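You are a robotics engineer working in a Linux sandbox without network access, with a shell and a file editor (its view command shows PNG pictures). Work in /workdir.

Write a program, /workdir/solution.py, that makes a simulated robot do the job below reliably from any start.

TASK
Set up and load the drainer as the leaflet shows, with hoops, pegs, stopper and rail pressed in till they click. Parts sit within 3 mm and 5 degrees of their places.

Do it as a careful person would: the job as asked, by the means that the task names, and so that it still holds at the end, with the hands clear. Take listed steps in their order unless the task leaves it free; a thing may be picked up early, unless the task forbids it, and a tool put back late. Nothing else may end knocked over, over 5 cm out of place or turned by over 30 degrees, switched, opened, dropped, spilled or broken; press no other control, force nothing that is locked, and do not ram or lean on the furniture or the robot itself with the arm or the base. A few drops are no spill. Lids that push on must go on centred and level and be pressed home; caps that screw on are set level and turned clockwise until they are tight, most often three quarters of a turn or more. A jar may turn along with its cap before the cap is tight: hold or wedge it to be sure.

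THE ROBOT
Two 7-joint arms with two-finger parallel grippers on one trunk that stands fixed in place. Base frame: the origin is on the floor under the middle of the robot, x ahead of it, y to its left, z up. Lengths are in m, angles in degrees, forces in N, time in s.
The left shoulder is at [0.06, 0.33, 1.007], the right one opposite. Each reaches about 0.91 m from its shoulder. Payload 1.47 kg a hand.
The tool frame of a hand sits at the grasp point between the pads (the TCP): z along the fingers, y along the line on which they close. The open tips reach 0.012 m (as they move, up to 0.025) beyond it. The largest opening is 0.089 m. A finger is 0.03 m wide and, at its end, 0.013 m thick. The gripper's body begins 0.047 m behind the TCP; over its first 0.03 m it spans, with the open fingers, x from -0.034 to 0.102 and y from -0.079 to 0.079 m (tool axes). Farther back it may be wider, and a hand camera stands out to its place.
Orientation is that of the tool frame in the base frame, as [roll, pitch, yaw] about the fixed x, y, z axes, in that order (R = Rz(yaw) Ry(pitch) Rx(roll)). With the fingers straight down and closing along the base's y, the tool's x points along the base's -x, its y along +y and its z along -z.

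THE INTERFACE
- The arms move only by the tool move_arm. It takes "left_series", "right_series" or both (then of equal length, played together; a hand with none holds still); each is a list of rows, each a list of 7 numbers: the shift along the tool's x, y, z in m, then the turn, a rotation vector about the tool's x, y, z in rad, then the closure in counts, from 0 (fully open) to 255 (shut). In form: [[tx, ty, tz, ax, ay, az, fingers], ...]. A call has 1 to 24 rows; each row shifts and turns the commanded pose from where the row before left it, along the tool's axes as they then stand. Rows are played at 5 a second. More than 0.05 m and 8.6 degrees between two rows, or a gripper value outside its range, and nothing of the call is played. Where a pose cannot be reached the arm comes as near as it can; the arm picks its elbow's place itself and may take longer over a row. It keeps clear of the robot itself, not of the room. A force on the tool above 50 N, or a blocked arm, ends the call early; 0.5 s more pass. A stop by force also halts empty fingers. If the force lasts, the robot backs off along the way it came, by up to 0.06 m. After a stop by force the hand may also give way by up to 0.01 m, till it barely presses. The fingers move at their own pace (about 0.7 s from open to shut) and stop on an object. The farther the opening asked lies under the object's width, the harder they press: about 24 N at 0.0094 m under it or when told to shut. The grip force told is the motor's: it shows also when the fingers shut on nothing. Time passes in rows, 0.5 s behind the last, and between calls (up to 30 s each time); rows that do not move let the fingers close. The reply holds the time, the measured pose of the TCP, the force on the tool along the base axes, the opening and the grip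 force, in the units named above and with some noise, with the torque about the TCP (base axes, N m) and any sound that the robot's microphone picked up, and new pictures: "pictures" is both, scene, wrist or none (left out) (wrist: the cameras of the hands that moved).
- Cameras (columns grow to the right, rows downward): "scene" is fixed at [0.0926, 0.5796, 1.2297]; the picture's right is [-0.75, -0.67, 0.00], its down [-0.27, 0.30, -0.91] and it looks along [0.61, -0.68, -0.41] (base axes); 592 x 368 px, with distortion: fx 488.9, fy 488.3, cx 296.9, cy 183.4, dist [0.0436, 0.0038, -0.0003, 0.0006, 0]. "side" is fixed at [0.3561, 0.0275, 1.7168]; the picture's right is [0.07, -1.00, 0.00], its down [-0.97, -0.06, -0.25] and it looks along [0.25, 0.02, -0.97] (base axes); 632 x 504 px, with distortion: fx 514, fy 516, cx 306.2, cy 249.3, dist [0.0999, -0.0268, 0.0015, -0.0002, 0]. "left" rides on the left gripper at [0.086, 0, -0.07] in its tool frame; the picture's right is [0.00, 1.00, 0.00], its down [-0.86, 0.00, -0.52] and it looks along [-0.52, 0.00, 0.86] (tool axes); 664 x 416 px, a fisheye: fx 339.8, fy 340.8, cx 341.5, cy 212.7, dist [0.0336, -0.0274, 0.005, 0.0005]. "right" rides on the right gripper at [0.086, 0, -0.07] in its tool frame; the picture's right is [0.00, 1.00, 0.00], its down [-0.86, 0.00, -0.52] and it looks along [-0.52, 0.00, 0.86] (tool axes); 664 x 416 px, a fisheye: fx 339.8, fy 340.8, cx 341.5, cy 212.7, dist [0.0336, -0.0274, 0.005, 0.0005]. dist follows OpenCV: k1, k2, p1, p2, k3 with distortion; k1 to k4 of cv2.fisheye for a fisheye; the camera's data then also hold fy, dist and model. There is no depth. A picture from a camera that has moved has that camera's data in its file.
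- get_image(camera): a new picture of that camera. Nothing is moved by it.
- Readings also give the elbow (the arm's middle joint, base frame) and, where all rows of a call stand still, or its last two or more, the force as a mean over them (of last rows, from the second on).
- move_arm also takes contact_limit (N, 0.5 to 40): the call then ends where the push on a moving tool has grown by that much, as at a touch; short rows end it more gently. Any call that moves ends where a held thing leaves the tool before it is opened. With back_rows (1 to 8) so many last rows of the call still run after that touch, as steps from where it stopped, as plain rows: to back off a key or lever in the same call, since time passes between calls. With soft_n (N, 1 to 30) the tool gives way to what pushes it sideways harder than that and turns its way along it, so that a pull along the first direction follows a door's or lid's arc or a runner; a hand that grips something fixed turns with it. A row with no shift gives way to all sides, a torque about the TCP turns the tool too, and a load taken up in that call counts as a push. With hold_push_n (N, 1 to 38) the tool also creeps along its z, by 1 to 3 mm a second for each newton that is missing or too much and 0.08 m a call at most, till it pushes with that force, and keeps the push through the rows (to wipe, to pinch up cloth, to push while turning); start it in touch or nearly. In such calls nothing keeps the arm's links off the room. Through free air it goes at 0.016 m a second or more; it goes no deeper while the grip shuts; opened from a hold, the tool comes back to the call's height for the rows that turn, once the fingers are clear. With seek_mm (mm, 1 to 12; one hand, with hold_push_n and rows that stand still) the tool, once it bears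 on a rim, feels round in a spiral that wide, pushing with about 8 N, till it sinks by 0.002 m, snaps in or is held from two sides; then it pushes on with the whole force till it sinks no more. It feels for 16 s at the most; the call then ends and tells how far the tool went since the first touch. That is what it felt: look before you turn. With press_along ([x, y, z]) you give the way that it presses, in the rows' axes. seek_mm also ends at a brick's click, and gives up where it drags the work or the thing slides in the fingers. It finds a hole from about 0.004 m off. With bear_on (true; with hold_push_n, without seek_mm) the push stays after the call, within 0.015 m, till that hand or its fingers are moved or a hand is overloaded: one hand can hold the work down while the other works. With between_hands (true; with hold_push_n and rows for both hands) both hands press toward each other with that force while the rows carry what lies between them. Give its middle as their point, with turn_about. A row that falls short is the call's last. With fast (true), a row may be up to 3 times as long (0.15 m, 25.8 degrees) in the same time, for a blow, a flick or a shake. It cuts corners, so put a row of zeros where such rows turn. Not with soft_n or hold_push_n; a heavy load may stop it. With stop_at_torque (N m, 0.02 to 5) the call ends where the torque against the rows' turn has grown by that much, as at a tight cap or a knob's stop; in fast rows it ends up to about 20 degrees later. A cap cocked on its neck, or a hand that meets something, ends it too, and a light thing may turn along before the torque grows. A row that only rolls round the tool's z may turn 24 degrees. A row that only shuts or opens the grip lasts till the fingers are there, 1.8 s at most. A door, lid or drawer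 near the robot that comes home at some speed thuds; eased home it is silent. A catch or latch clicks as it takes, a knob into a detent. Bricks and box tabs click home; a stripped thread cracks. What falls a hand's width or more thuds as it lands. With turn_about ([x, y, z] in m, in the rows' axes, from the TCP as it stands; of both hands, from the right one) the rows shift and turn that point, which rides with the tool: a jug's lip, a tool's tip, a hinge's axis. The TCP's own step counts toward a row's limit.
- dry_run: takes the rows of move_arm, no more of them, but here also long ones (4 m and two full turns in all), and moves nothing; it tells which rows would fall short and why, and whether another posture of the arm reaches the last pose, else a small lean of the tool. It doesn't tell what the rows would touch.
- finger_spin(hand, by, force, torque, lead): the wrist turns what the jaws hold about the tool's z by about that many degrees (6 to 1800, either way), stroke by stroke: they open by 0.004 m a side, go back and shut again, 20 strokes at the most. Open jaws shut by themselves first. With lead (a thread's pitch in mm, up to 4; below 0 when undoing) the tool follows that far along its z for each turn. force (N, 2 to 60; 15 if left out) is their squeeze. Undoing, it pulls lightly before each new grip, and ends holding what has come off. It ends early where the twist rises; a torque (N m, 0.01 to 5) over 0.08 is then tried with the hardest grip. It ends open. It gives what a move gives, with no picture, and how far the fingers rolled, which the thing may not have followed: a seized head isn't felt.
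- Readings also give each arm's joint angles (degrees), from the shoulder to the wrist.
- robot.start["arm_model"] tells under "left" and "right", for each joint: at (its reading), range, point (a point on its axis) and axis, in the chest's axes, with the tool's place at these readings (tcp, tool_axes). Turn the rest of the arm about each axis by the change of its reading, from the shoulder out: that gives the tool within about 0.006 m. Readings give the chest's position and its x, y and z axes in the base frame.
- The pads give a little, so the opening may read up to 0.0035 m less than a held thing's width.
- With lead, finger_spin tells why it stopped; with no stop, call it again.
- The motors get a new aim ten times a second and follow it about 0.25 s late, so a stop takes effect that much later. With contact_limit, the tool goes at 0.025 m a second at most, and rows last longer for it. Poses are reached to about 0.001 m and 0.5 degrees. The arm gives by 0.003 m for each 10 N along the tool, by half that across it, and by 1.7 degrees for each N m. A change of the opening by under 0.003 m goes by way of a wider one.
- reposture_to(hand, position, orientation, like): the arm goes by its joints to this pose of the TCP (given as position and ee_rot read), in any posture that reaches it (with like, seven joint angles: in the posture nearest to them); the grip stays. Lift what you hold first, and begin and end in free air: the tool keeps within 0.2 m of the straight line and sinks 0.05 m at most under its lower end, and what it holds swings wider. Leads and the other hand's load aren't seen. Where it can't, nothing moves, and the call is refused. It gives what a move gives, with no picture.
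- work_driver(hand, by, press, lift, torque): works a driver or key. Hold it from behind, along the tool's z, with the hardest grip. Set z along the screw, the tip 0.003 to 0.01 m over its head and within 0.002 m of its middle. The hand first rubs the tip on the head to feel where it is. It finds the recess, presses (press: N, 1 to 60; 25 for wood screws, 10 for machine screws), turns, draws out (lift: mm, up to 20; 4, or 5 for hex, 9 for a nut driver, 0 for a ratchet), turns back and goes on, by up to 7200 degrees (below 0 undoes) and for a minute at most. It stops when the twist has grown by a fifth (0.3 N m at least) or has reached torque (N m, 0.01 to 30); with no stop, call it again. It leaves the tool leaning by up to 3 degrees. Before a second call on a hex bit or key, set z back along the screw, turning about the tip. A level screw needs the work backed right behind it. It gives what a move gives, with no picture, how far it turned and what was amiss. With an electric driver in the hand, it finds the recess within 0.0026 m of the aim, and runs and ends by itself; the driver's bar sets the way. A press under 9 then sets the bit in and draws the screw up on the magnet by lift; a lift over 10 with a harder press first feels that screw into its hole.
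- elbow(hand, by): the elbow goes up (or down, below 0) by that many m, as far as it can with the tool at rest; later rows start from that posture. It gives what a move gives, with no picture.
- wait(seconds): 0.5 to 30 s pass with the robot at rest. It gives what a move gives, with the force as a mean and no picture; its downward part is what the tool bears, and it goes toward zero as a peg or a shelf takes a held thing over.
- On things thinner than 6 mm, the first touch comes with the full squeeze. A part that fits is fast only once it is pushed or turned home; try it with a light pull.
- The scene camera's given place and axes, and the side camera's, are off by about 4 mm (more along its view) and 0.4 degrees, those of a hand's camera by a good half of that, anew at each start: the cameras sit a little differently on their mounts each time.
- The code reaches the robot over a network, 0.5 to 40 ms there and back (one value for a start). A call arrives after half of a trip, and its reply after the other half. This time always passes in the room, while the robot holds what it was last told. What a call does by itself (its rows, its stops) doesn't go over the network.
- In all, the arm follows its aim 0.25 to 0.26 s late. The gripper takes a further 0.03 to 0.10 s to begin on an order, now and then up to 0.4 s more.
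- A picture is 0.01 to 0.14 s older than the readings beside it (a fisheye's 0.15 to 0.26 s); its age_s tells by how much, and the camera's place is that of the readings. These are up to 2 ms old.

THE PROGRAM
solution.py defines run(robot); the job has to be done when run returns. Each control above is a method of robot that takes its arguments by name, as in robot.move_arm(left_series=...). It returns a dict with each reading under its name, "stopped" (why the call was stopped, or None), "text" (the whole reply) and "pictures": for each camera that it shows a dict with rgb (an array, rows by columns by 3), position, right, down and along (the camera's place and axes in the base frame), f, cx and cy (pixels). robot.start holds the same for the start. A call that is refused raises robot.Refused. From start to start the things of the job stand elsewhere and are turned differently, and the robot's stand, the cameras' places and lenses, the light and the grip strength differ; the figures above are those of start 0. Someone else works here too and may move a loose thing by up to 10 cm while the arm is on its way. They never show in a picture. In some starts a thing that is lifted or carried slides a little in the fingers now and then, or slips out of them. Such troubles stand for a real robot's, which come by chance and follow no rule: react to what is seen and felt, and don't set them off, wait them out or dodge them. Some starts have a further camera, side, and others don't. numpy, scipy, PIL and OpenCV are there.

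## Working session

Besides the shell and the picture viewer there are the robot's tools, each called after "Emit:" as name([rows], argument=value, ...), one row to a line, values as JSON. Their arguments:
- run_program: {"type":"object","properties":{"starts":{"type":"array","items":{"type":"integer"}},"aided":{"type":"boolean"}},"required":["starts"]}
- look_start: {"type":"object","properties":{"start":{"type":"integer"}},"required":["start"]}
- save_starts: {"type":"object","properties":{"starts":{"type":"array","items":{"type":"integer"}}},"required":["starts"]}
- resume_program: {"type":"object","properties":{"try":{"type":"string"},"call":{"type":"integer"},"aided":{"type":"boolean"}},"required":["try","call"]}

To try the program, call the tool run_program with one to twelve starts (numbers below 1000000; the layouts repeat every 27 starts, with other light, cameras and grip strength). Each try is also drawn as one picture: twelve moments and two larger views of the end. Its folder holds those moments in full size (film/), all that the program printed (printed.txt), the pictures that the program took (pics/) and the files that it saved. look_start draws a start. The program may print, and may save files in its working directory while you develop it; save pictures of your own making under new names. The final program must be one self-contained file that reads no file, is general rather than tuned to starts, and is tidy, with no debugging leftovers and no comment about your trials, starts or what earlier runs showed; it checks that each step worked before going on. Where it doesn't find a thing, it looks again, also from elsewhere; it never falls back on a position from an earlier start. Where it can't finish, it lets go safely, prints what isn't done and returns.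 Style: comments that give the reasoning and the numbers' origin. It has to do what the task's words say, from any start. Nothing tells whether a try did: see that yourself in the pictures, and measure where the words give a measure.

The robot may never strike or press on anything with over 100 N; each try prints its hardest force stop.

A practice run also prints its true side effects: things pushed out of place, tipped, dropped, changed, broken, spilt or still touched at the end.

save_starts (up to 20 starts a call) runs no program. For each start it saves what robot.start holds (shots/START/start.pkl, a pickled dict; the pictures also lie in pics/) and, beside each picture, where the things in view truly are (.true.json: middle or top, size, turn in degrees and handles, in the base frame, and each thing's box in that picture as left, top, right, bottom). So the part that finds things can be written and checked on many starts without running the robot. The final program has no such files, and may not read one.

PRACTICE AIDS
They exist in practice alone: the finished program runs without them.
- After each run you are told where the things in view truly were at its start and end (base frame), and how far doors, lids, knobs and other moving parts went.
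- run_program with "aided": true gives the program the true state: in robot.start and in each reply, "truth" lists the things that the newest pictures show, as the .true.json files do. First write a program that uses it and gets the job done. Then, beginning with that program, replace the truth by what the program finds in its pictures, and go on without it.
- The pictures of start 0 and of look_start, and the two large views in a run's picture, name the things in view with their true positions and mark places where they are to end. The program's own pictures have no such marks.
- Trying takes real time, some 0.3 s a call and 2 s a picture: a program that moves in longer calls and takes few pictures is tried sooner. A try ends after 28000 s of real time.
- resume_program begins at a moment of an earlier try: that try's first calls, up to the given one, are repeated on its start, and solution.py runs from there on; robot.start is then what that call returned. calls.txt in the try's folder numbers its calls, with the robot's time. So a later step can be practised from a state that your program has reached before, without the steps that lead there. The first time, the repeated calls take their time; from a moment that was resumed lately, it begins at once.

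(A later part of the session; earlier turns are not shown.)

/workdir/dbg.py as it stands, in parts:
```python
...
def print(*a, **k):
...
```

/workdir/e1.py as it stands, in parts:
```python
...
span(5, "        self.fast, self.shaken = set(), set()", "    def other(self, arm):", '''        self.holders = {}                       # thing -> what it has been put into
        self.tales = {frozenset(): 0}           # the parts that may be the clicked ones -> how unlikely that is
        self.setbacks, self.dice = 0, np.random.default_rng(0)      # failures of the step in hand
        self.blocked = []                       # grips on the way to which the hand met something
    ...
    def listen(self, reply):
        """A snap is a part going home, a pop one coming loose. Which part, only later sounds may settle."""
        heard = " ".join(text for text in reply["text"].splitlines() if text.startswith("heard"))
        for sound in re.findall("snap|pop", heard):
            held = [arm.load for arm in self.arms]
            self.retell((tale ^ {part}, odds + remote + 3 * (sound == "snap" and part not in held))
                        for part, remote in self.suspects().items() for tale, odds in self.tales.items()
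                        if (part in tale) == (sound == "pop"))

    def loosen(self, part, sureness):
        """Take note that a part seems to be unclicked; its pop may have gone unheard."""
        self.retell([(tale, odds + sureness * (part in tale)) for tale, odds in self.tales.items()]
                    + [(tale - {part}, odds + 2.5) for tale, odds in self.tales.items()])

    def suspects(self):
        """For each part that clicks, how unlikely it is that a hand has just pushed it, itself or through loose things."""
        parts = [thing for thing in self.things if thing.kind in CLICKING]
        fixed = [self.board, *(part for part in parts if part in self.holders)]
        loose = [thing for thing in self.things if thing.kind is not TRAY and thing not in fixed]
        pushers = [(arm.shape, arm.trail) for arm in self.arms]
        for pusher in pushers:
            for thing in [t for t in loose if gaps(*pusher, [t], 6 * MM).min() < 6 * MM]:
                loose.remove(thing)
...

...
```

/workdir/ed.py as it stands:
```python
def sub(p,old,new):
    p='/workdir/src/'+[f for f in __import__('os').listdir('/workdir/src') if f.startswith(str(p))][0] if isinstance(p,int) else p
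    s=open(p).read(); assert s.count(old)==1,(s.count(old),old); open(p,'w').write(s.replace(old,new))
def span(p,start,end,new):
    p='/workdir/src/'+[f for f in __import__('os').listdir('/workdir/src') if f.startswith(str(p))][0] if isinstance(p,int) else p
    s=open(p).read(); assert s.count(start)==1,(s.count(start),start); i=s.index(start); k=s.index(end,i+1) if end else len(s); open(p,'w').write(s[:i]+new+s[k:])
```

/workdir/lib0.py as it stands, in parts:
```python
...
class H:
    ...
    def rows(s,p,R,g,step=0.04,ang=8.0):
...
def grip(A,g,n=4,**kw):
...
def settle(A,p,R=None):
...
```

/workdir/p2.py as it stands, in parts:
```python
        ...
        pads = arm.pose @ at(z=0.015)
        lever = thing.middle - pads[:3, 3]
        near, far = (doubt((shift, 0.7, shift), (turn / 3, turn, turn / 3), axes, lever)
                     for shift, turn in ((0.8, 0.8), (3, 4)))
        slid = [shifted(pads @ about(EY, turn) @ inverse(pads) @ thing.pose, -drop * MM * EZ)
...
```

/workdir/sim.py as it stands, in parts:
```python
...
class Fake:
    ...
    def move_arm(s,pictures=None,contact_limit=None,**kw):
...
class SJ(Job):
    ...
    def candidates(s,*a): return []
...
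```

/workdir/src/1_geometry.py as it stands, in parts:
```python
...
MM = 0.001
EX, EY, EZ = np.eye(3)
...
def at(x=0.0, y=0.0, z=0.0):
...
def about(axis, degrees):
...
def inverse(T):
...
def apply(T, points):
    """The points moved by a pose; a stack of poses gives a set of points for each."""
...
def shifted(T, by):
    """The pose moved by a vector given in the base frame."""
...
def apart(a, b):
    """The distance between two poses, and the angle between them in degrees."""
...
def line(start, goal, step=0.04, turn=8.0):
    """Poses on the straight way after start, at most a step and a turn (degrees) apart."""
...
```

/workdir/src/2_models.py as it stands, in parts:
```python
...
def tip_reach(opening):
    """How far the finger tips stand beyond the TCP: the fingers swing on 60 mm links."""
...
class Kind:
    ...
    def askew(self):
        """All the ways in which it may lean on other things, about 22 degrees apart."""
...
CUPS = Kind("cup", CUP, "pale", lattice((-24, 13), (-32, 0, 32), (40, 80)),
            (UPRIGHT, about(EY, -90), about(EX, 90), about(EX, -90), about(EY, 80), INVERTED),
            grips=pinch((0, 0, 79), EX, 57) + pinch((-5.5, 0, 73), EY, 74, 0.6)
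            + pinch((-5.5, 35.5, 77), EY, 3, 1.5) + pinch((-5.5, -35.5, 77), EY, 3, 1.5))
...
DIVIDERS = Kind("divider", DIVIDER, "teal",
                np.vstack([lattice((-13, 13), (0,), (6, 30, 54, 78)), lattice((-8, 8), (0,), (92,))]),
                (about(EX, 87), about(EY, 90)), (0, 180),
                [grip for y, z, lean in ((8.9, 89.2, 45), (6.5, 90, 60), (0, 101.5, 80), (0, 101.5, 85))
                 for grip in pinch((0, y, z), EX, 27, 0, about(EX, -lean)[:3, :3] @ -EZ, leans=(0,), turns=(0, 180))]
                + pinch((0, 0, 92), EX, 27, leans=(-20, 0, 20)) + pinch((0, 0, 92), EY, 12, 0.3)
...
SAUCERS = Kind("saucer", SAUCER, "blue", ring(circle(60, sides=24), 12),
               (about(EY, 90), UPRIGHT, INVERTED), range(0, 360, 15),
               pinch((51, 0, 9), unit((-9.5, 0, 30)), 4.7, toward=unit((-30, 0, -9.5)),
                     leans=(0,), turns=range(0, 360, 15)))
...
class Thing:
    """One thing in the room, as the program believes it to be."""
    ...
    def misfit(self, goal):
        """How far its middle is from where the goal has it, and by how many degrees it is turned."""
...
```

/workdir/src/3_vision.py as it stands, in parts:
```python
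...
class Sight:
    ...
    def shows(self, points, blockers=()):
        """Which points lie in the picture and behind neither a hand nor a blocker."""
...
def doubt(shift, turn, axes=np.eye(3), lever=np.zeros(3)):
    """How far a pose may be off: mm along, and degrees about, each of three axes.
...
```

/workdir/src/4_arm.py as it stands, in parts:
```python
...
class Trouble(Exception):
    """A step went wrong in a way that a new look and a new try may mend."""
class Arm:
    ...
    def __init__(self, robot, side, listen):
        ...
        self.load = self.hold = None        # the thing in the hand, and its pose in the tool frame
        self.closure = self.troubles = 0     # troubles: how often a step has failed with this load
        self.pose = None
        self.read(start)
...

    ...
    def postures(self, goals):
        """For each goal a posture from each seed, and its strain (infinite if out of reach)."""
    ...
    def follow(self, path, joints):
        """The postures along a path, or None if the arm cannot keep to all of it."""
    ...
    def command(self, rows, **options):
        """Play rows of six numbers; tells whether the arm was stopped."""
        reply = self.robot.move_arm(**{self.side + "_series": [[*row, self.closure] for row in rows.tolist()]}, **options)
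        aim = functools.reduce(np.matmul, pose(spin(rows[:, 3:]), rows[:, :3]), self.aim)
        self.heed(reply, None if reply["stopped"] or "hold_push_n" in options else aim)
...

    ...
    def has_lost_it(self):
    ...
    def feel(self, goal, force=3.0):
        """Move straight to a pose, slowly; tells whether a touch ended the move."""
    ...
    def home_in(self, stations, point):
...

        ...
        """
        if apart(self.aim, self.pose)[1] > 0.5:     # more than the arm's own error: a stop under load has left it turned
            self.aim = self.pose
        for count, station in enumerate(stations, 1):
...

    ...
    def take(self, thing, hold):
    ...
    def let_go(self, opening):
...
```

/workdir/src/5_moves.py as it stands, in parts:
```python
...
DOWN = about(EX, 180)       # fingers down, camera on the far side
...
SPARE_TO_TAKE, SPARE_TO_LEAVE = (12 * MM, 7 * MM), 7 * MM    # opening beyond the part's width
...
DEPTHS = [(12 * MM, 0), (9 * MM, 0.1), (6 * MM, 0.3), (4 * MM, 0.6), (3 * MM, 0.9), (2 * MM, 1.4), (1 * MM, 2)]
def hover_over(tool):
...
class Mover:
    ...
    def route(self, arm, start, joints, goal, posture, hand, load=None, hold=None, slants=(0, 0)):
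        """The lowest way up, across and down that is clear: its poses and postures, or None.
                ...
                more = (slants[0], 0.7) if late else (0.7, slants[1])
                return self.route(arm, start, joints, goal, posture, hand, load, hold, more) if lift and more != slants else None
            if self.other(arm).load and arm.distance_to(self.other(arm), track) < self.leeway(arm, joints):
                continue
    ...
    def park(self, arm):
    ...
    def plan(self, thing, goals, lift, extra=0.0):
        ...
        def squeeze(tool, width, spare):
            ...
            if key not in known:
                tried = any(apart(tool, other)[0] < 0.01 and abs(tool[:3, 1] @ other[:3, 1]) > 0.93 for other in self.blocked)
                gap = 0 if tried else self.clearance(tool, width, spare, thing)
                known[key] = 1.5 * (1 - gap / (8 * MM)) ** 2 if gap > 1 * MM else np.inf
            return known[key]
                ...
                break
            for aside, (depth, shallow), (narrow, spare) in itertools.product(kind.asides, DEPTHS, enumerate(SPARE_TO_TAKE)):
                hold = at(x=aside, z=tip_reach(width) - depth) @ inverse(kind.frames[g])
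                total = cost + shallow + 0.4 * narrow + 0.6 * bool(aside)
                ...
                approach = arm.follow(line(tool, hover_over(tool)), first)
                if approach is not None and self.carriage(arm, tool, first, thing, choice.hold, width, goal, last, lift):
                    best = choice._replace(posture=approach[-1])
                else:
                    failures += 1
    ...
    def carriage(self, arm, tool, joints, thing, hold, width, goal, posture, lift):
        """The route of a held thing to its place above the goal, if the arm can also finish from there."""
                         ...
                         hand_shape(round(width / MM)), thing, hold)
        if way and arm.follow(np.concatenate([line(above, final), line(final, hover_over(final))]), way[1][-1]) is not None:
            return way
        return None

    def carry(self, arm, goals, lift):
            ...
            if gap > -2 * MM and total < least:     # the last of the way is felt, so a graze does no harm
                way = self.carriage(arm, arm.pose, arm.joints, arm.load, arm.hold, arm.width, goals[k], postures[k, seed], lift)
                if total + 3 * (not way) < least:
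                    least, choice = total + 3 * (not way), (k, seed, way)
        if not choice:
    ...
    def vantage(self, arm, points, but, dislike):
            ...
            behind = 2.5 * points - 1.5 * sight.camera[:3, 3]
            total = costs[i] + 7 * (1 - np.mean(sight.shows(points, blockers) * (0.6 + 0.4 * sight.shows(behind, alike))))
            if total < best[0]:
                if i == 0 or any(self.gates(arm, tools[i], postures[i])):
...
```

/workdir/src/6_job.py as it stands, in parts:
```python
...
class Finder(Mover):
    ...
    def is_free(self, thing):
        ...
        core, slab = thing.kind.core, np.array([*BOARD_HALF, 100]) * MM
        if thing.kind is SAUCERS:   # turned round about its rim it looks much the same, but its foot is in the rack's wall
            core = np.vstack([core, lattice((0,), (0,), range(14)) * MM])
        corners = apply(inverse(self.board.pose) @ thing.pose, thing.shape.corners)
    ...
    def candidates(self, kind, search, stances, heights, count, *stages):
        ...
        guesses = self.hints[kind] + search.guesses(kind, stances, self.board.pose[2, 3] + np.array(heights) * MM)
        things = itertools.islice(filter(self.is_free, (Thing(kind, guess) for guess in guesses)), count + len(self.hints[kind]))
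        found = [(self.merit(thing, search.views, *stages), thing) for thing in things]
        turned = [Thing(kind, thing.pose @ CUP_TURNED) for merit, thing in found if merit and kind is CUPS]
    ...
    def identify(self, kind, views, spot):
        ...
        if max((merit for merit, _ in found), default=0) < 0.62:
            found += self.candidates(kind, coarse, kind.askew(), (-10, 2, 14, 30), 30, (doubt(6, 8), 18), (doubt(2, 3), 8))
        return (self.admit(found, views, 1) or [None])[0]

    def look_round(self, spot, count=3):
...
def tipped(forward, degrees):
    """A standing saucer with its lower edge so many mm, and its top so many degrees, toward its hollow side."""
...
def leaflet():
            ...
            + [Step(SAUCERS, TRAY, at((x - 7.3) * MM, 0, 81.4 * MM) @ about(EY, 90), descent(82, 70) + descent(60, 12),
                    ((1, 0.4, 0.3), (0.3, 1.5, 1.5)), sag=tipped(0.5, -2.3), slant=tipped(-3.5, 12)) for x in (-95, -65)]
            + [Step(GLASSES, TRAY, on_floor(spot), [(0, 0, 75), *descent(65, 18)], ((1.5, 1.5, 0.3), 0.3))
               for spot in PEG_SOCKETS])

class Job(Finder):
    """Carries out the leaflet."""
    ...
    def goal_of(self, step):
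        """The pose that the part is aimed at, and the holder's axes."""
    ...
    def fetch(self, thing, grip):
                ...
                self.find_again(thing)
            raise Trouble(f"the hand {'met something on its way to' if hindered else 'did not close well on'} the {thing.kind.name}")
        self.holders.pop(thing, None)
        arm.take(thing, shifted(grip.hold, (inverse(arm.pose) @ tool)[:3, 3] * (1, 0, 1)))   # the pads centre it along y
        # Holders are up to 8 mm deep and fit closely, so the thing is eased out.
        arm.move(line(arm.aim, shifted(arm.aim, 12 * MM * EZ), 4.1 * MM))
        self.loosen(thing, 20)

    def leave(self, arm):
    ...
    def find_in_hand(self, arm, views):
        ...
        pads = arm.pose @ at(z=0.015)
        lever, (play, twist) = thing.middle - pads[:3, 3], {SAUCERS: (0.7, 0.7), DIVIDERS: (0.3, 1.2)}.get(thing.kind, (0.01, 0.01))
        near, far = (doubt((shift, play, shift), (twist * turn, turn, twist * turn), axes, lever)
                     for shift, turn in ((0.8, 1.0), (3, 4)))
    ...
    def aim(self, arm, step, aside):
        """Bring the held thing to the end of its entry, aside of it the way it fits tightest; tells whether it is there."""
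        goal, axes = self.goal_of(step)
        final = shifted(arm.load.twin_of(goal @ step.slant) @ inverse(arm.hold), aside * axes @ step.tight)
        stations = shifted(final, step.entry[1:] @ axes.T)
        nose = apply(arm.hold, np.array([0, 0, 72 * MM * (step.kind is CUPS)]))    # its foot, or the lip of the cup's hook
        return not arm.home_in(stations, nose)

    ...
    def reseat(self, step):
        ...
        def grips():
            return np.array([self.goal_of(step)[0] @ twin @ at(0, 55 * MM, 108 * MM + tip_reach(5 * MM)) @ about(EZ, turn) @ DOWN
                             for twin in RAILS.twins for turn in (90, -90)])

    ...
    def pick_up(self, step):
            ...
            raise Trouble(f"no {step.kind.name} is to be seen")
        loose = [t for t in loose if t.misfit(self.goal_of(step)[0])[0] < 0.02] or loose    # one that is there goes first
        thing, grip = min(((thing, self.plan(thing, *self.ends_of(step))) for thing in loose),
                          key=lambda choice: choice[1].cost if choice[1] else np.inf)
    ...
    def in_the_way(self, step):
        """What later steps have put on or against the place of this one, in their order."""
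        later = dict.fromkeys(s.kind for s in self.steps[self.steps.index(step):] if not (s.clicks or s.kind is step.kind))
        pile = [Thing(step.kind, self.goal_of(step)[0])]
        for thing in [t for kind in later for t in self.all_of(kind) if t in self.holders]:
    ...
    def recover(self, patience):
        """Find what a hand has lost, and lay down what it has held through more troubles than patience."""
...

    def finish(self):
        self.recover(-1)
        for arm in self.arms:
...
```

```bash
cd /workdir && cp -r src src_bak_ctx10 && cat > e15.py <<'EOF'
from ed import *
sub(4, '''        reply = self.robot.move_arm(**{self.side + "_series": [[*row, self.closure] for row in rows.tolist()]}, **options)
''', '''        series = [[*row, self.closure] for row in rows.tolist()]
        reply = self.robot.move_arm(**{self.side + "_series": series}, **options)
''')
sub(4, '''        if apart(self.aim, self.pose)[1] > 0.5:     # more than the arm's own error: a stop under load has left it turned
''', '''        if apart(self.aim, self.pose)[1] > 0.5:     # more than the arm's own error: a stop has left it turned
''')
sub(4, '''        self.closure = self.troubles = 0     # troubles''', '''        self.closure = self.troubles = 0    # troubles''')
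sub(5, '''        """For each part that clicks, how unlikely it is that a hand has just pushed it, itself or through loose things."""
''', '''        """For each part that clicks, the odds against a hand having just pushed it, itself or through loose things.

        Within 6 mm, about the doubt in where hand and part are, it may well have; farther off, hardly.
        """
''')
sub(5, '''        self.tales = {frozenset(): 0}           # the parts that may be the clicked ones -> how unlikely that is
''', '''        # A tale is a set of parts that may be the clicked ones. The odds against it are a logarithm: 3 is 20 to 1.
        self.tales = {frozenset(): 0}
''')
sub(5, '''        """A snap is a part going home, a pop one coming loose. Which part, only later sounds may settle."""
''', '''        """A snap is a part going home, most likely a held one; a pop is one coming loose.

        The sound does not tell which part made it, so every reading of it is kept till later sounds settle that.
        """
''')
sub(5, '''        """Take note that a part seems to be unclicked; its pop may have gone unheard."""
''', '''        """Take note that a part seems to be unclicked, at these odds; its pop may have gone unheard."""
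''')
sub(5, '''                return self.route(arm, start, joints, goal, posture, hand, load, hold, more) if lift and more != slants else None
''', '''                if not lift or more == slants:
                    return None
                return self.route(arm, start, joints, goal, posture, hand, load, hold, more)
''')
sub(5, '''                tried = any(apart(tool, other)[0] < 0.01 and abs(tool[:3, 1] @ other[:3, 1]) > 0.93 for other in self.blocked)
''', '''                tried = any(apart(tool, other)[0] < 0.01 and abs(tool[:3, 1] @ other[:3, 1]) > 0.93
                            for other in self.blocked)
''')
sub(5, '''            for aside, (depth, shallow), (narrow, spare) in itertools.product(kind.asides, DEPTHS, enumerate(SPARE_TO_TAKE)):
''', '''            variants = itertools.product(kind.asides, DEPTHS, enumerate(SPARE_TO_TAKE))
            for aside, (depth, shallow), (narrow, spare) in variants:
''')
sub(5, '''                if approach is not None and self.carriage(arm, tool, first, thing, choice.hold, width, goal, last, lift):
''', '''                if approach is not None and self.carriage(arm, tool, first, thing, choice.hold, width,
                                                          goal, last, lift):
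''')
sub(5, '''        if way and arm.follow(np.concatenate([line(above, final), line(final, hover_over(final))]), way[1][-1]) is not None:
            return way
        return None
''', '''        down_and_away = np.concatenate([line(above, final), line(final, hover_over(final))])
        return way if way and arm.follow(down_and_away, way[1][-1]) is not None else None
''')
sub(5, '''                way = self.carriage(arm, arm.pose, arm.joints, arm.load, arm.hold, arm.width, goals[k], postures[k, seed], lift)
''', '''                way = self.carriage(arm, arm.pose, arm.joints, arm.load, arm.hold, arm.width,
                                    goals[k], postures[k, seed], lift)
''')
sub(5, '''            total = costs[i] + 7 * (1 - np.mean(sight.shows(points, blockers) * (0.6 + 0.4 * sight.shows(behind, alike))))
''', '''            plain = sight.shows(points, blockers) * (0.6 + 0.4 * sight.shows(behind, alike))
            total = costs[i] + 7 * (1 - np.mean(plain))
''')
sub(6, '''        if thing.kind is SAUCERS:   # turned round about its rim it looks much the same, but its foot is in the rack's wall
''', '''        if thing.kind is SAUCERS:   # turned round it looks much the same, but its foot is then in the rack's wall
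''')
sub(6, '''        things = itertools.islice(filter(self.is_free, (Thing(kind, guess) for guess in guesses)), count + len(self.hints[kind]))
''', '''        possible = filter(self.is_free, (Thing(kind, guess) for guess in guesses))
        things = itertools.islice(possible, count + len(self.hints[kind]))
''')
sub(6, '''            found += self.candidates(kind, coarse, kind.askew(), (-10, 2, 14, 30), 30, (doubt(6, 8), 18), (doubt(2, 3), 8))
''', '''            found += self.candidates(kind, coarse, kind.askew(), (-10, 2, 14, 30), 30,
                                     (doubt(6, 8), 18), (doubt(2, 3), 8))
''')
sub(6, '''                    ((1, 0.4, 0.3), (0.3, 1.5, 1.5)), sag=tipped(0.5, -2.3), slant=tipped(-3.5, 12)) for x in (-95, -65)]
''', '''                    ((1, 0.4, 0.3), (0.3, 1.5, 1.5)), sag=tipped(0.5, -2.3), slant=tipped(-3.5, 12))
               for x in (-95, -65)]
''')
sub(6, '''            raise Trouble(f"the hand {'met something on its way to' if hindered else 'did not close well on'} the {thing.kind.name}")
''', '''            mishap = "met something on its way to" if hindered else "did not close well on"
            raise Trouble(f"the hand {mishap} the {thing.kind.name}")
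''')
sub(6, '''        arm.take(thing, shifted(grip.hold, (inverse(arm.pose) @ tool)[:3, 3] * (1, 0, 1)))   # the pads centre it along y
''', '''        miss = (inverse(arm.pose) @ tool)[:3, 3]
        arm.take(thing, shifted(grip.hold, miss * (1, 0, 1)))       # the pads centre it along y
''')
sub(6, '''        self.loosen(thing, 20)
''', '''        self.loosen(thing, 20)      # it has come out, so there is no doubt
''')
sub(6, '''        lever, (play, twist) = thing.middle - pads[:3, 3], {SAUCERS: (0.7, 0.7), DIVIDERS: (0.3, 1.2)}.get(thing.kind, (0.01, 0.01))
''', '''        lever = thing.middle - pads[:3, 3]
        play, twist = {SAUCERS: (0.7, 0.7), DIVIDERS: (0.3, 1.2)}.get(thing.kind, (0.01, 0.01))
''')
sub(6, '''        """Bring the held thing to the end of its entry, aside of it the way it fits tightest; tells whether it is there."""
''', '''        """Bring the held thing to its entry's end, aside of it along the tight axis; tells whether it got there."""
''')
sub(6, '''        nose = apply(arm.hold, np.array([0, 0, 72 * MM * (step.kind is CUPS)]))    # its foot, or the lip of the cup's hook
''', '''        nose = apply(arm.hold, np.array([0, 0, 72 * MM * (step.kind is CUPS)]))     # its foot, or the hook's lip
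''')
sub(6, '''            return np.array([self.goal_of(step)[0] @ twin @ at(0, 55 * MM, 108 * MM + tip_reach(5 * MM)) @ about(EZ, turn) @ DOWN
''', '''            post = at(0, 55 * MM, 108 * MM + tip_reach(5 * MM))
            return np.array([self.goal_of(step)[0] @ twin @ post @ about(EZ, turn) @ DOWN
''')
sub(6, '''        loose = [t for t in loose if t.misfit(self.goal_of(step)[0])[0] < 0.02] or loose    # one that is there goes first
''', '''        # One that stands in this place already, though badly, has to go first.
        loose = [t for t in loose if t.misfit(self.goal_of(step)[0])[0] < 0.02] or loose
''')
sub(6, '''        later = dict.fromkeys(s.kind for s in self.steps[self.steps.index(step):] if not (s.clicks or s.kind is step.kind))
''', '''        later = dict.fromkeys(other.kind for other in self.steps[self.steps.index(step):]
                              if not (other.clicks or other.kind is step.kind))
''')
span(6, '''    def finish(self):
''', None, '''    def unload(self):
        self.recover(-1)

    def let_down(self):
        """If no way to a free place was found, a held thing is lowered till it bears, and let go there."""
        for arm in self.arms:
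            if arm.load and not arm.has_lost_it():
                arm.feel(shifted(arm.aim, (self.board.pose - arm.aim)[2, 3] * EZ - 0.02 * EZ), 2.5)
                arm.let_go(arm.width + SPARE_TO_LEAVE)
                self.leave(arm)

    def clear_hands(self):
        for arm in self.arms:
            self.park(arm)


def run(robot):
    job = Job(robot)
    for stage in (job.work, job.unload, job.let_down, job.clear_hands):
        try:
            stage()
        except Exception as trouble:
            print(trouble)
    undone = [step.kind.name for step in job.steps if step.part not in job.holders or step.part in job.shaken]
    print("Not done: " + ", ".join(undone) if undone else "The drainer is set up and loaded.")
''')
EOF
python3 e15.py && awk 'length>120{print FILENAME":"FNR": "$0}' src/*.py; grep -n "finish\|recover" dbg.py sim.py; cat dbg.py
```

```text
sim.py:72:        try: j.work(); j.finish()


# ======== development harness (not part of the final program)
import pickle, time, traceback, os
np.set_printoptions(precision=2, suppress=True, linewidth=220)
LOG = open('log.txt', 'w', buffering=1)
def log(*a): print(*a, file=LOG)
KINDS = {k.name: k for k in (TRAY, PARTS_BOARD, SURROUNDINGS, HOOPS, PEGS, STOPPERS, RAILS, CUPS, DIVIDERS, SAUCERS, GLASSES)}
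TRUE = {'drainer base': 'base', 'saucer hoop': 'hoop', 'orange peg': 'peg', 'black drain stopper': 'stopper', 'steel rail': 'rail',
        'hooked cutlery cup': 'cup', 'cup divider': 'divider', 'saucer': 'saucer', 'amber tea glass': 'glass'}
class Enough(BaseException): pass
class Spy:
    def __init__(s, robot):
        s.r, s.start, s.Refused, s.n, s.t, s.truth, s.last = robot, robot.start, robot.Refused, 0, 0, None, None
    def __getattr__(s, name):
        def call(**kw):
            s.n += 1
            if s.t > LIMIT: raise Enough()
            try: r = getattr(s.r, name)(**kw)
            except s.Refused as e:
                log('  #%d %s REFUSED %s' % (s.n, name, e)); raise
            s.t = r.get('time_s', s.t); s.last = r
            if r.get('pictures'): s.truth = r.get('truth')
            h = kw.get('hand') or ('left' if 'left_series' in kw else 'right')
            opt = {k: (np.round(v, 2).tolist()) for k, v in kw.items() if k in ('contact_limit', 'hold_push_n', 'seek_mm', 'soft_n')}
            e = ''
            if name == 'move_arm' and not r['stopped']:
                rows = np.array(kw[h + '_series']); A = functools.reduce(np.matmul, pose(spin(rows[:, 3:6]), rows[:, :3]), JOB[0].arms[h == 'right'].aim)
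                e = 'e%s a%s' % (((r[h + '_position'] - A[:3, 3]) * 1e3).round(1), np.degrees(spin_of(Rotation.from_euler('xyz', r[h + '_ee_rot'], degrees=True).as_matrix() @ A[:3, :3].T)).round(1))
            stop = r['stopped'] or ''
            if 'changed by as much' in stop: stop = 'TOUCH' + stop.split()[3]
            log('  #%d t%.0f %s n%d %s p%s %s F%s w%.1f %s %s' % (s.n, s.t, h[0] + ('' if name == 'move_arm' else ' ' + name), len(kw.get(h + '_series', ())), ' '.join(k[0] + str(v) for k, v in opt.items()), (np.array(r[h + '_position']) * 1e3).round(1), e,
                np.array(r[h + '_contact_force']).round().astype(int), r[h + '_gripper_width'] * 1e3, stop[:110], ' '.join(l for l in r['text'].splitlines() if l.startswith(('heard', 'note', 'seek')))))
            return r
        return call
def err(job, thing):
    T = [t for t in (job.robot.truth or []) if TRUE.get(t['name']) == thing.kind.name]
    if not T: return ''
    t = min(T, key=lambda t: np.linalg.norm(thing.middle - t['centre']))
    return 'err%s tilt %.1f/%s' % (((thing.middle - t['centre']) * 1e3).round(1), angle_between(thing.pose[:3, 2], EZ), t.get('tilt', 0))
def state(job):
    ix = lambda t: job.things.index(t) if t in job.things else None
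    return dict(n=job.robot.n, things=[(t.kind.name, t.pose) for t in job.things], room=[t.pose for t in job.room],
                holders=[(ix(a), ix(b)) for a, b in job.holders.items()], parts=[ix(s.part) for s in job.steps], fast=[ix(t) for t in job.fast], shaken=[ix(t) for t in job.shaken],
                arms=[dict(mount=a.mount, closure=a.closure, load=ix(a.load), hold=a.hold, gripped=getattr(a, 'gripped', 0), pose=a.pose, aim=a.aim, joints=a.joints, width=a.width) for a in job.arms])
def restore(job, S):
    job.things = [Thing(KINDS[k], p) for k, p in S['things']]; job.room = [Thing(SURROUNDINGS, p) for p in S['room']]
    get = lambda i: None if i is None else job.things[i]
    job.board = (job.all_of(PARTS_BOARD) or [None])[0]; job.holders = {get(a): get(b) for a, b in S['holders'] if a is not None and b is not None}
    for s, i in zip(job.steps, S['parts']): s.part = get(i)
    F = {get(i) for i in S.get('fast', [i for i in S['parts'] if i is not None and get(i).kind in CLICKING])}; job.tales = {frozenset(F): 0}
    for a, d in zip(job.arms, S['arms']): a.__dict__.update(d); a.load = get(d['load'])
def wrap(cls, name, before=None, after=None):
    old = getattr(cls, name)
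    def new(s, *a, **k):
        if before: before(s, *a)
        t0 = time.process_time(); r = old(s, *a, **k)
        if after: after(s, r, time.process_time() - t0, *a)
        return r
    setattr(cls, name, new)
def _look(job, views, dt, *arms):
    pickle.dump(dict(state=state(job), truth=job.robot.truth, views=[(v.arm.side, cv2.imencode('.png', job.robot.last['pictures'][v.arm.side]['rgb'])[1]) for v in views]),
                open('look%03d.pkl' % job.robot.n, 'wb'))
wrap(Mover, 'look', after=_look)
def _conf(job, r, dt, thing, views, guesses):
    if views and job.robot.n > 0 and thing in job.things:
        F = traces([thing], views, job.things)
        log('      %s %s match %.2f tint %.2f n%s moved %s %.1fdeg %s cpu %.1f' % ('fit' if r else 'NOFIT', thing.kind.name, match(F), tint(thing, views, job.things), [round(f.weight.sum()) for f in F], ((thing.middle - apply(guesses[0][0], thing.shape.middle)) * 1e3).round(1), apart(guesses[0][0], thing.pose)[1], err(job, thing), dt))
wrap(Finder, 'confirm', after=_conf)
_fit = fit
def fit(doubts, views, scene, window=10, arms=()):
    first = {t: t.middle for t in doubts}; R = {t: t.pose for t in doubts}; found = _fit(doubts, views, scene, window, arms)
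    if arms:
        for t in doubts: log('      fit %s w%d match %.2f n%s moved %s %.1fdeg %s' % (t.kind.name, window, match(found), [round(f.weight.sum()) for f in found], ((t.middle - first[t]) * 1e3).round(1), apart(R[t], t.pose)[1], err(JOB[0], t)))
    return found
VERBOSE, JOB = [True], [None]
def quiet(*a): VERBOSE[0] = False
def loud(job, r, dt, *a):
    VERBOSE[0] = True
    if isinstance(r, list):
        for t in r: log('   found', t.kind.name, (t.middle * 1e3).round(1), err(job, t), 'cpu %.1f' % dt)
        if not r: log('   no', a[0].name, 'cpu %.1f' % dt)
def _admit(job, r, dt, cands, views, count):
    log('   admit', cands[0][1].kind.name if cands else '', np.sort([m for m, t in cands])[::-1][:5], *['%s %s' % ((t.middle * 1e3).round(1), err(job, t)) for t in r])
wrap(Finder, 'admit', after=_admit)
def _do(job, step):
    pickle.dump(state(job), open('state%03d.pkl' % job.robot.n, 'wb')); log('== step', job.steps.index(step), step.kind.name, 'call', job.robot.n, 't%.0f' % job.robot.t)
wrap(Job, 'do', _do)
wrap(Job, 'fetch', lambda job, thing, g: log('   fetch %s %s cost %.1f w%.0f+%.0f z%s x%s' % (thing.kind.name, g.arm.side, g.cost, g.width * 1e3, g.spare * 1e3, (thing.pose @ inverse(g.hold))[:3, 2], (thing.pose @ inverse(g.hold))[:3, 0])))
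def _off(job, arm, step):
    goal, axes = job.goal_of(step); return ((arm.load.pose - arm.load.twin_of(goal))[:3, 3] @ axes * 1e3).round(1)
for _n in ('aim', 'land', 'sink'): wrap(Job, _n, after=lambda job, r, dt, arm, step, *a, _n=_n: log('   ' + _n, step.kind.name, r if _n != 'sink' else '', _off(job, arm, step)))
def _loc(job, r, dt, step, views):
    d, a = step.part.misfit(job.goal_of(step)[0]); log('   locate', step.kind.name, r, '%.1f mm %.1f deg' % (d * 1e3, a))
wrap(Job, 'locate', after=_loc)
wrap(Job, 'review', lambda job: log('== review'))
wrap(Job, 'watch', after=lambda job, r, dt, arm, *a: log('   watch', (job.other(arm).pose @ job.other(arm).mount)[:3, 3] - arm.load.middle, 'cpu %.1f' % dt))
def _nm(job, t): return t.kind.name[0] + str(job.all_of(t.kind).index(t) if t in job.things else '?')
wrap(Mover, 'suspects', after=lambda job, r, dt: log('   suspects', {_nm(job, t): round(float(v), 1) for t, v in r.items() if v < 7}))
def _tales(job, r, dt, *a):
    best = sorted(job.tales.items(), key=lambda p: p[1])
    s = [(' '.join(sorted(_nm(job, t) for t in tale)), round(float(o), 1)) for tale, o in best[:4]]
    if s != getattr(job, '_said', None): log('   tales', s, len(best))
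    job._said = s
wrap(Mover, 'retell', after=_tales)
wrap(Mover, 'plan', after=lambda job, r, dt, t, *a: dt > 4 and log('   plan', t.kind.name, r and round(r.cost, 1), 'cpu %.0f' % dt))
wrap(Job, 'press', after=lambda job, r, dt, arm: log('   press', arm.load in job.fast))
_print = print
def print(*a, **k):
    _print(*a, **k)
    if 'file' not in k: _print('>>', *a, file=LOG)
    import sys
    if sys.exc_info()[0] not in (None, Trouble): _print('>> Error', traceback.format_exc(), file=LOG)
_run = run
_init = Job.__init__
def _new_init(job, robot):
    JOB[0] = job
    if RESUME:
        now = robot.start; robot.start = pickle.load(open(RESUME[0] + '/start.pkl', 'rb')); _init(job, robot)
        S = pickle.load(open(RESUME[0] + '/state%03d.pkl' % RESUME[1], 'rb')); restore(job, S); robot.n = S['n']
        for a, d in zip(job.arms, S['arms']): a.read(now); a.aim = d.get('aim', a.pose)
        job.survey = lambda: None
    else: _init(job, robot)
    only = ONLY
    if PER: only = PER[min(PER, key=lambda k: np.abs(np.array(k) - robot.start['left_position']).sum())]
    if only: job.steps[:] = [job.steps[i] for i in only]
    pickle.dump(robot.start, open('start.pkl', 'wb'))
Job.__init__ = _new_init
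def run(robot):
    try: _run(Spy(robot))
    except Enough: log('ENOUGH')
    except Exception:
        log(traceback.format_exc()); raise
    log('cpu %.0f' % time.process_time())
```

```bash
cd /workdir && cat src/1_geometry.py
```

```text
"""Set up and load the dish drainer as its leaflet shows.

The program carries a solid model of every part. The hand cameras find the
parts by matching the models' edges, a planner picks a hand and a grip that
are in reach and free of collisions at both ends of each transfer, and every
part is measured again in the hand, over its place, before it is set down.

Lengths are in metres unless they are written with MM or stand in a model,
and poses are 4 x 4 matrices in the robot's base frame.
"""
import collections
import functools
import itertools
import re

import cv2
import numpy as np
from scipy.spatial.transform import Rotation

MM = 0.001
EX, EY, EZ = np.eye(3)


# ---------------------------------------------------------------- poses

def unit(v):
    v = np.asarray(v, float)
    return v / np.maximum(np.linalg.norm(v, axis=-1, keepdims=True), 1e-12)


def pose(turn=np.eye(3), place=(0, 0, 0)):
    """Poses from rotation matrices and positions; both may be stacks."""
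    turn, place = np.asarray(turn, float), np.asarray(place, float)
    out = np.zeros(np.broadcast_shapes(turn.shape[:-2], place.shape[:-1]) + (4, 4))
    out[..., :3, :3], out[..., :3, 3], out[..., 3, 3] = turn, place, 1
    return out


def at(x=0.0, y=0.0, z=0.0):
    return pose(place=(x, y, z))


def spin(vector):
    """Rotation matrices from rotation vectors."""
    vector = np.asarray(vector, float)
    flat = Rotation.from_rotvec(vector.reshape(-1, 3)).as_matrix()
    return flat.reshape(vector.shape + (3,))


def spin_of(turn):
    """Rotation vectors from rotation matrices or poses."""
    flat = Rotation.from_matrix(turn[..., :3, :3].reshape(-1, 3, 3)).as_rotvec()
    return flat.reshape(turn.shape[:-2] + (3,))


def about(axis, degrees):
    return pose(spin(np.radians(degrees) * np.asarray(axis, float)))


def inverse(T):
    back = np.swapaxes(T[..., :3, :3], -1, -2)
    out = T.copy()
    out[..., :3, :3], out[..., :3, 3:] = back, -back @ T[..., :3, 3:]
    return out


def apply(T, points):
    """The points moved by a pose; a stack of poses gives a set of points for each."""
    if T.ndim > 2:
        return np.atleast_2d(points) @ np.swapaxes(T[..., :3, :3], -1, -2) + T[..., None, :3, 3]
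    return points @ T[:3, :3].T + T[:3, 3]


def shifted(T, by):
    """The pose moved by a vector given in the base frame."""
    return pose(T[..., :3, :3], T[..., :3, 3] + by)


def angle_between(a, b):
    return np.degrees(np.arccos(np.clip(np.sum(unit(a) * unit(b), -1), -1, 1)))


def swing(a, b):
    """The smallest rotation, as a vector, that takes direction a to b."""
    return unit(np.cross(a, b)) * np.radians(angle_between(a, b))[..., None]


def apart(a, b):
    """The distance between two poses, and the angle between them in degrees."""
    return (np.linalg.norm(a[..., :3, 3] - b[..., :3, 3], axis=-1),
            np.degrees(np.linalg.norm(spin_of(inverse(a) @ b), axis=-1)))


def between(start, goal, shares):
    """The poses at the given shares of the straight way from start to goal."""
    shares = np.asarray(shares)[..., None]
    return pose(spin(shares * spin_of(goal @ inverse(start))) @ start[:3, :3],
                start[:3, 3] + shares * (goal - start)[:3, 3])


def line(start, goal, step=0.04, turn=8.0):
    """Poses on the straight way after start, at most a step and a turn (degrees) apart."""
    distance, angle = apart(start, goal)
    count = int(max(distance / step, angle / turn)) + 1
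    return between(start, goal, np.arange(1, count + 1) / count)


# ---------------------------------------------------------------- shapes
# A solid is convex and is given by two rings of corners, in mm, that run
# anticlockwise seen from above: the lower ring and the upper one.

def ring(outline, z):
    return np.column_stack([outline, np.full(len(outline), float(z))])


def rectangle(half_x, half_y, x=0, y=0, corner=0):
    signs = np.array([(1, 1), (-1, 1), (-1, -1), (1, -1)])
    middles = signs * (half_x - corner, half_y - corner) + (x, y)
    if not corner:
        return middles.astype(float)
    angles = np.radians(90 * np.arange(4)[:, None] + (0, 22.5, 45, 67.5, 90))
    arcs = corner * np.stack([np.cos(angles), np.sin(angles)], -1)
    return (middles[:, None] + arcs).reshape(-1, 2)


def circle(radius, x=0, y=0, sides=24):
    angles = np.arange(sides) * 2 * np.pi / sides
    return np.column_stack([x + radius * np.cos(angles), y + radius * np.sin(angles)])


def prism(outline, z0, z1):
    return ring(outline, z0), ring(outline, z1)


def box(x0, x1, y0, y1, z0, z1):
    return prism(rectangle(abs(x1 - x0) / 2, abs(y1 - y0) / 2,
                           (x0 + x1) / 2, (y0 + y1) / 2), z0, z1)


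def cone(r0, r1, z0, z1, sides=24):
    return ring(circle(r0, sides=sides), z0), ring(circle(r1, sides=sides), z1)


def wall(outer, inner, z0, z1):
    """The wall between two outlines, as one solid for each side."""
    return [prism(np.array([outer[i - 1], outer[i], inner[i], inner[i - 1]]), z0, z1)
            for i in range(len(outer))]


def inside(points, low, high):
    within = (points > low) & (points < high)
    return within[..., 0] & within[..., 1] & within[..., 2]


class Shape:
    """A union of convex solids, with sample points along its edges.

    marks are closed lines on faces that look up (the mouth of a socket, a
    painted line): they show as edges but need no solid of their own.
    bevel gives, for a place (x, y, z) on an edge, the radius to which it is rounded.
    """

    def __init__(self, solids, marks=(), spacing=3.0, bevel=lambda x, y, z: 0 * z):
        self.corners = np.vstack([r for solid in solids for r in solid]) * MM
        self.low, self.high = self.corners.min(0), self.corners.max(0)
        self.middle, self.radius = (self.low + self.high) / 2, np.linalg.norm(self.high - self.low) / 2
        normals, offsets, lines = [], [], []
        for lower, upper in solids:
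            sides = unit(np.cross(np.roll(lower, -1, 0) - lower, upper - lower))
            normals.append(np.vstack([sides, -EZ, EZ]))
            offsets.append(np.r_[np.sum(sides * lower, 1), -lower[0, 2], upper[0, 2]] * MM)
            caps = np.tile(EZ, (len(sides), 1))
            lines += [(lower, np.roll(lower, -1, 0), sides, -caps),
                      (upper, np.roll(upper, -1, 0), sides, caps),
                      (lower, upper, np.roll(sides, 1, 0), sides)]
        self.normals, self.offsets = np.vstack(normals), np.concatenate(offsets)
        self.firsts = np.cumsum([0] + [len(n) for n in normals[:-1]])
        self.spacing = spacing * MM
        if spacing:
            self.sample_edges(lines, marks, spacing)
            self.bevels = bevel(*self.points.T / MM) * ~self.smooth * MM

    def sample_edges(self, lines, marks, spacing):
        """Keep, for each sample, its direction and the two faces that meet there."""
        solid_count = sum(len(line[0]) for line in lines)
        for mark in marks:
            up = np.tile(EZ, (len(mark), 1))
            lines = lines + [(mark, np.roll(mark, -1, 0), up, up)]
        start, end, first, second = (np.vstack(column) for column in zip(*lines))
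        length = np.linalg.norm(end - start, axis=1)
        reached = np.cumsum(length)
        stations = np.arange(spacing / 2, reached[-1], spacing)
        i = np.searchsorted(reached, stations)
        along = unit(end - start)[i]
        points = (end[i] - along * (reached[i] - stations)[:, None]) * MM
        first, second, marked = first[i], second[i], i >= solid_count
        smooth = (angle_between(first, second) < 31) & ~marked
        # Probe the three quarters round an edge that its own solid leaves
        # free. With one or all three filled, two solids merely join there.
        filled = sum((self.distance(points + 0.2 * MM * side) < 0).astype(int)
                     for side in (first - second, second - first, first + second))
        buried = self.distance(points + 0.2 * MM * (first + second)) < 0
        keep = np.where(smooth | marked, ~buried, filled == 0)
        self.points, self.along, self.smooth = points[keep], along[keep], smooth[keep]
        self.first, self.second = first[keep], second[keep]

    def distance(self, points):
        """Signed distance, a little short beyond edges and corners."""
        heights = self.normals @ points.T - self.offsets[:, None]
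        return functools.reduce(np.minimum, (faces.max(0) for faces in np.split(heights, self.firsts[1:])))

    def nearest(self, points, far):
        """For each set of points, the least distance from the shape, up to `far`."""
        close = inside(points, self.low - far, self.high + far)
        distances = np.full(close.shape, far)
        if close.any():
            distances[close] = self.distance(points[close])
        return distances.min(-1, initial=far)

    def hides(self, points, eye):
        """Which points the shape hides from the eye (both in its own frame)."""
        rays = eye - points
        share = np.clip(np.sum((self.middle - points) * rays, 1) / np.sum(rays * rays, 1), 0, 1)
        near = np.linalg.norm(points + share[:, None] * rays - self.middle, axis=1) < self.radius
        hidden = np.zeros(len(points), bool)
        if near.any():
            here = points[near] @ self.normals.T - self.offsets
            there = self.normals @ eye - self.offsets
            with np.errstate(divide="ignore", invalid="ignore"):
                crossing = here / (here - there)
            enters = np.where(here > 0, np.where(there > 0, 2, crossing), 0)
            leaves = np.where(there > 0, crossing, 1)
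            crossed = (np.maximum.reduceat(enters, self.firsts, axis=1)
                       < np.minimum.reduceat(leaves, self.firsts, axis=1))
            outside = np.maximum.reduceat(there, self.firsts) > 0   # not the camera's own case
            hidden[near] = crossed[:, outside].any(1)
        return hidden

    def facing(self, eye):
        """Edge samples that face the eye: sharp creases, and the outline of what is round."""
        rays = eye - self.points
        first, second = np.sum(rays * self.first, 1) > 0, np.sum(rays * self.second, 1) > 0
        return np.flatnonzero(np.where(self.smooth | (self.bevels > 0), first != second, first | second))

    def apparent(self, chosen, eye):
        """Where the samples show: a rounded edge does so where the ray grazes it."""
        points, outward = self.points[chosen], self.first[chosen] + self.second[chosen]
        grazed = unit(np.cross(self.along[chosen], eye - points))
        grazed *= np.sign(np.sum(grazed * outward, 1, keepdims=True))
        return points + self.bevels[chosen, None] * (grazed - outward)

    def skin(self, chosen):
        """The samples lifted just off the surface, so that they do not hide themselves."""
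        return self.points[chosen] + 0.3 * MM * (self.first[chosen] + self.second[chosen])
```

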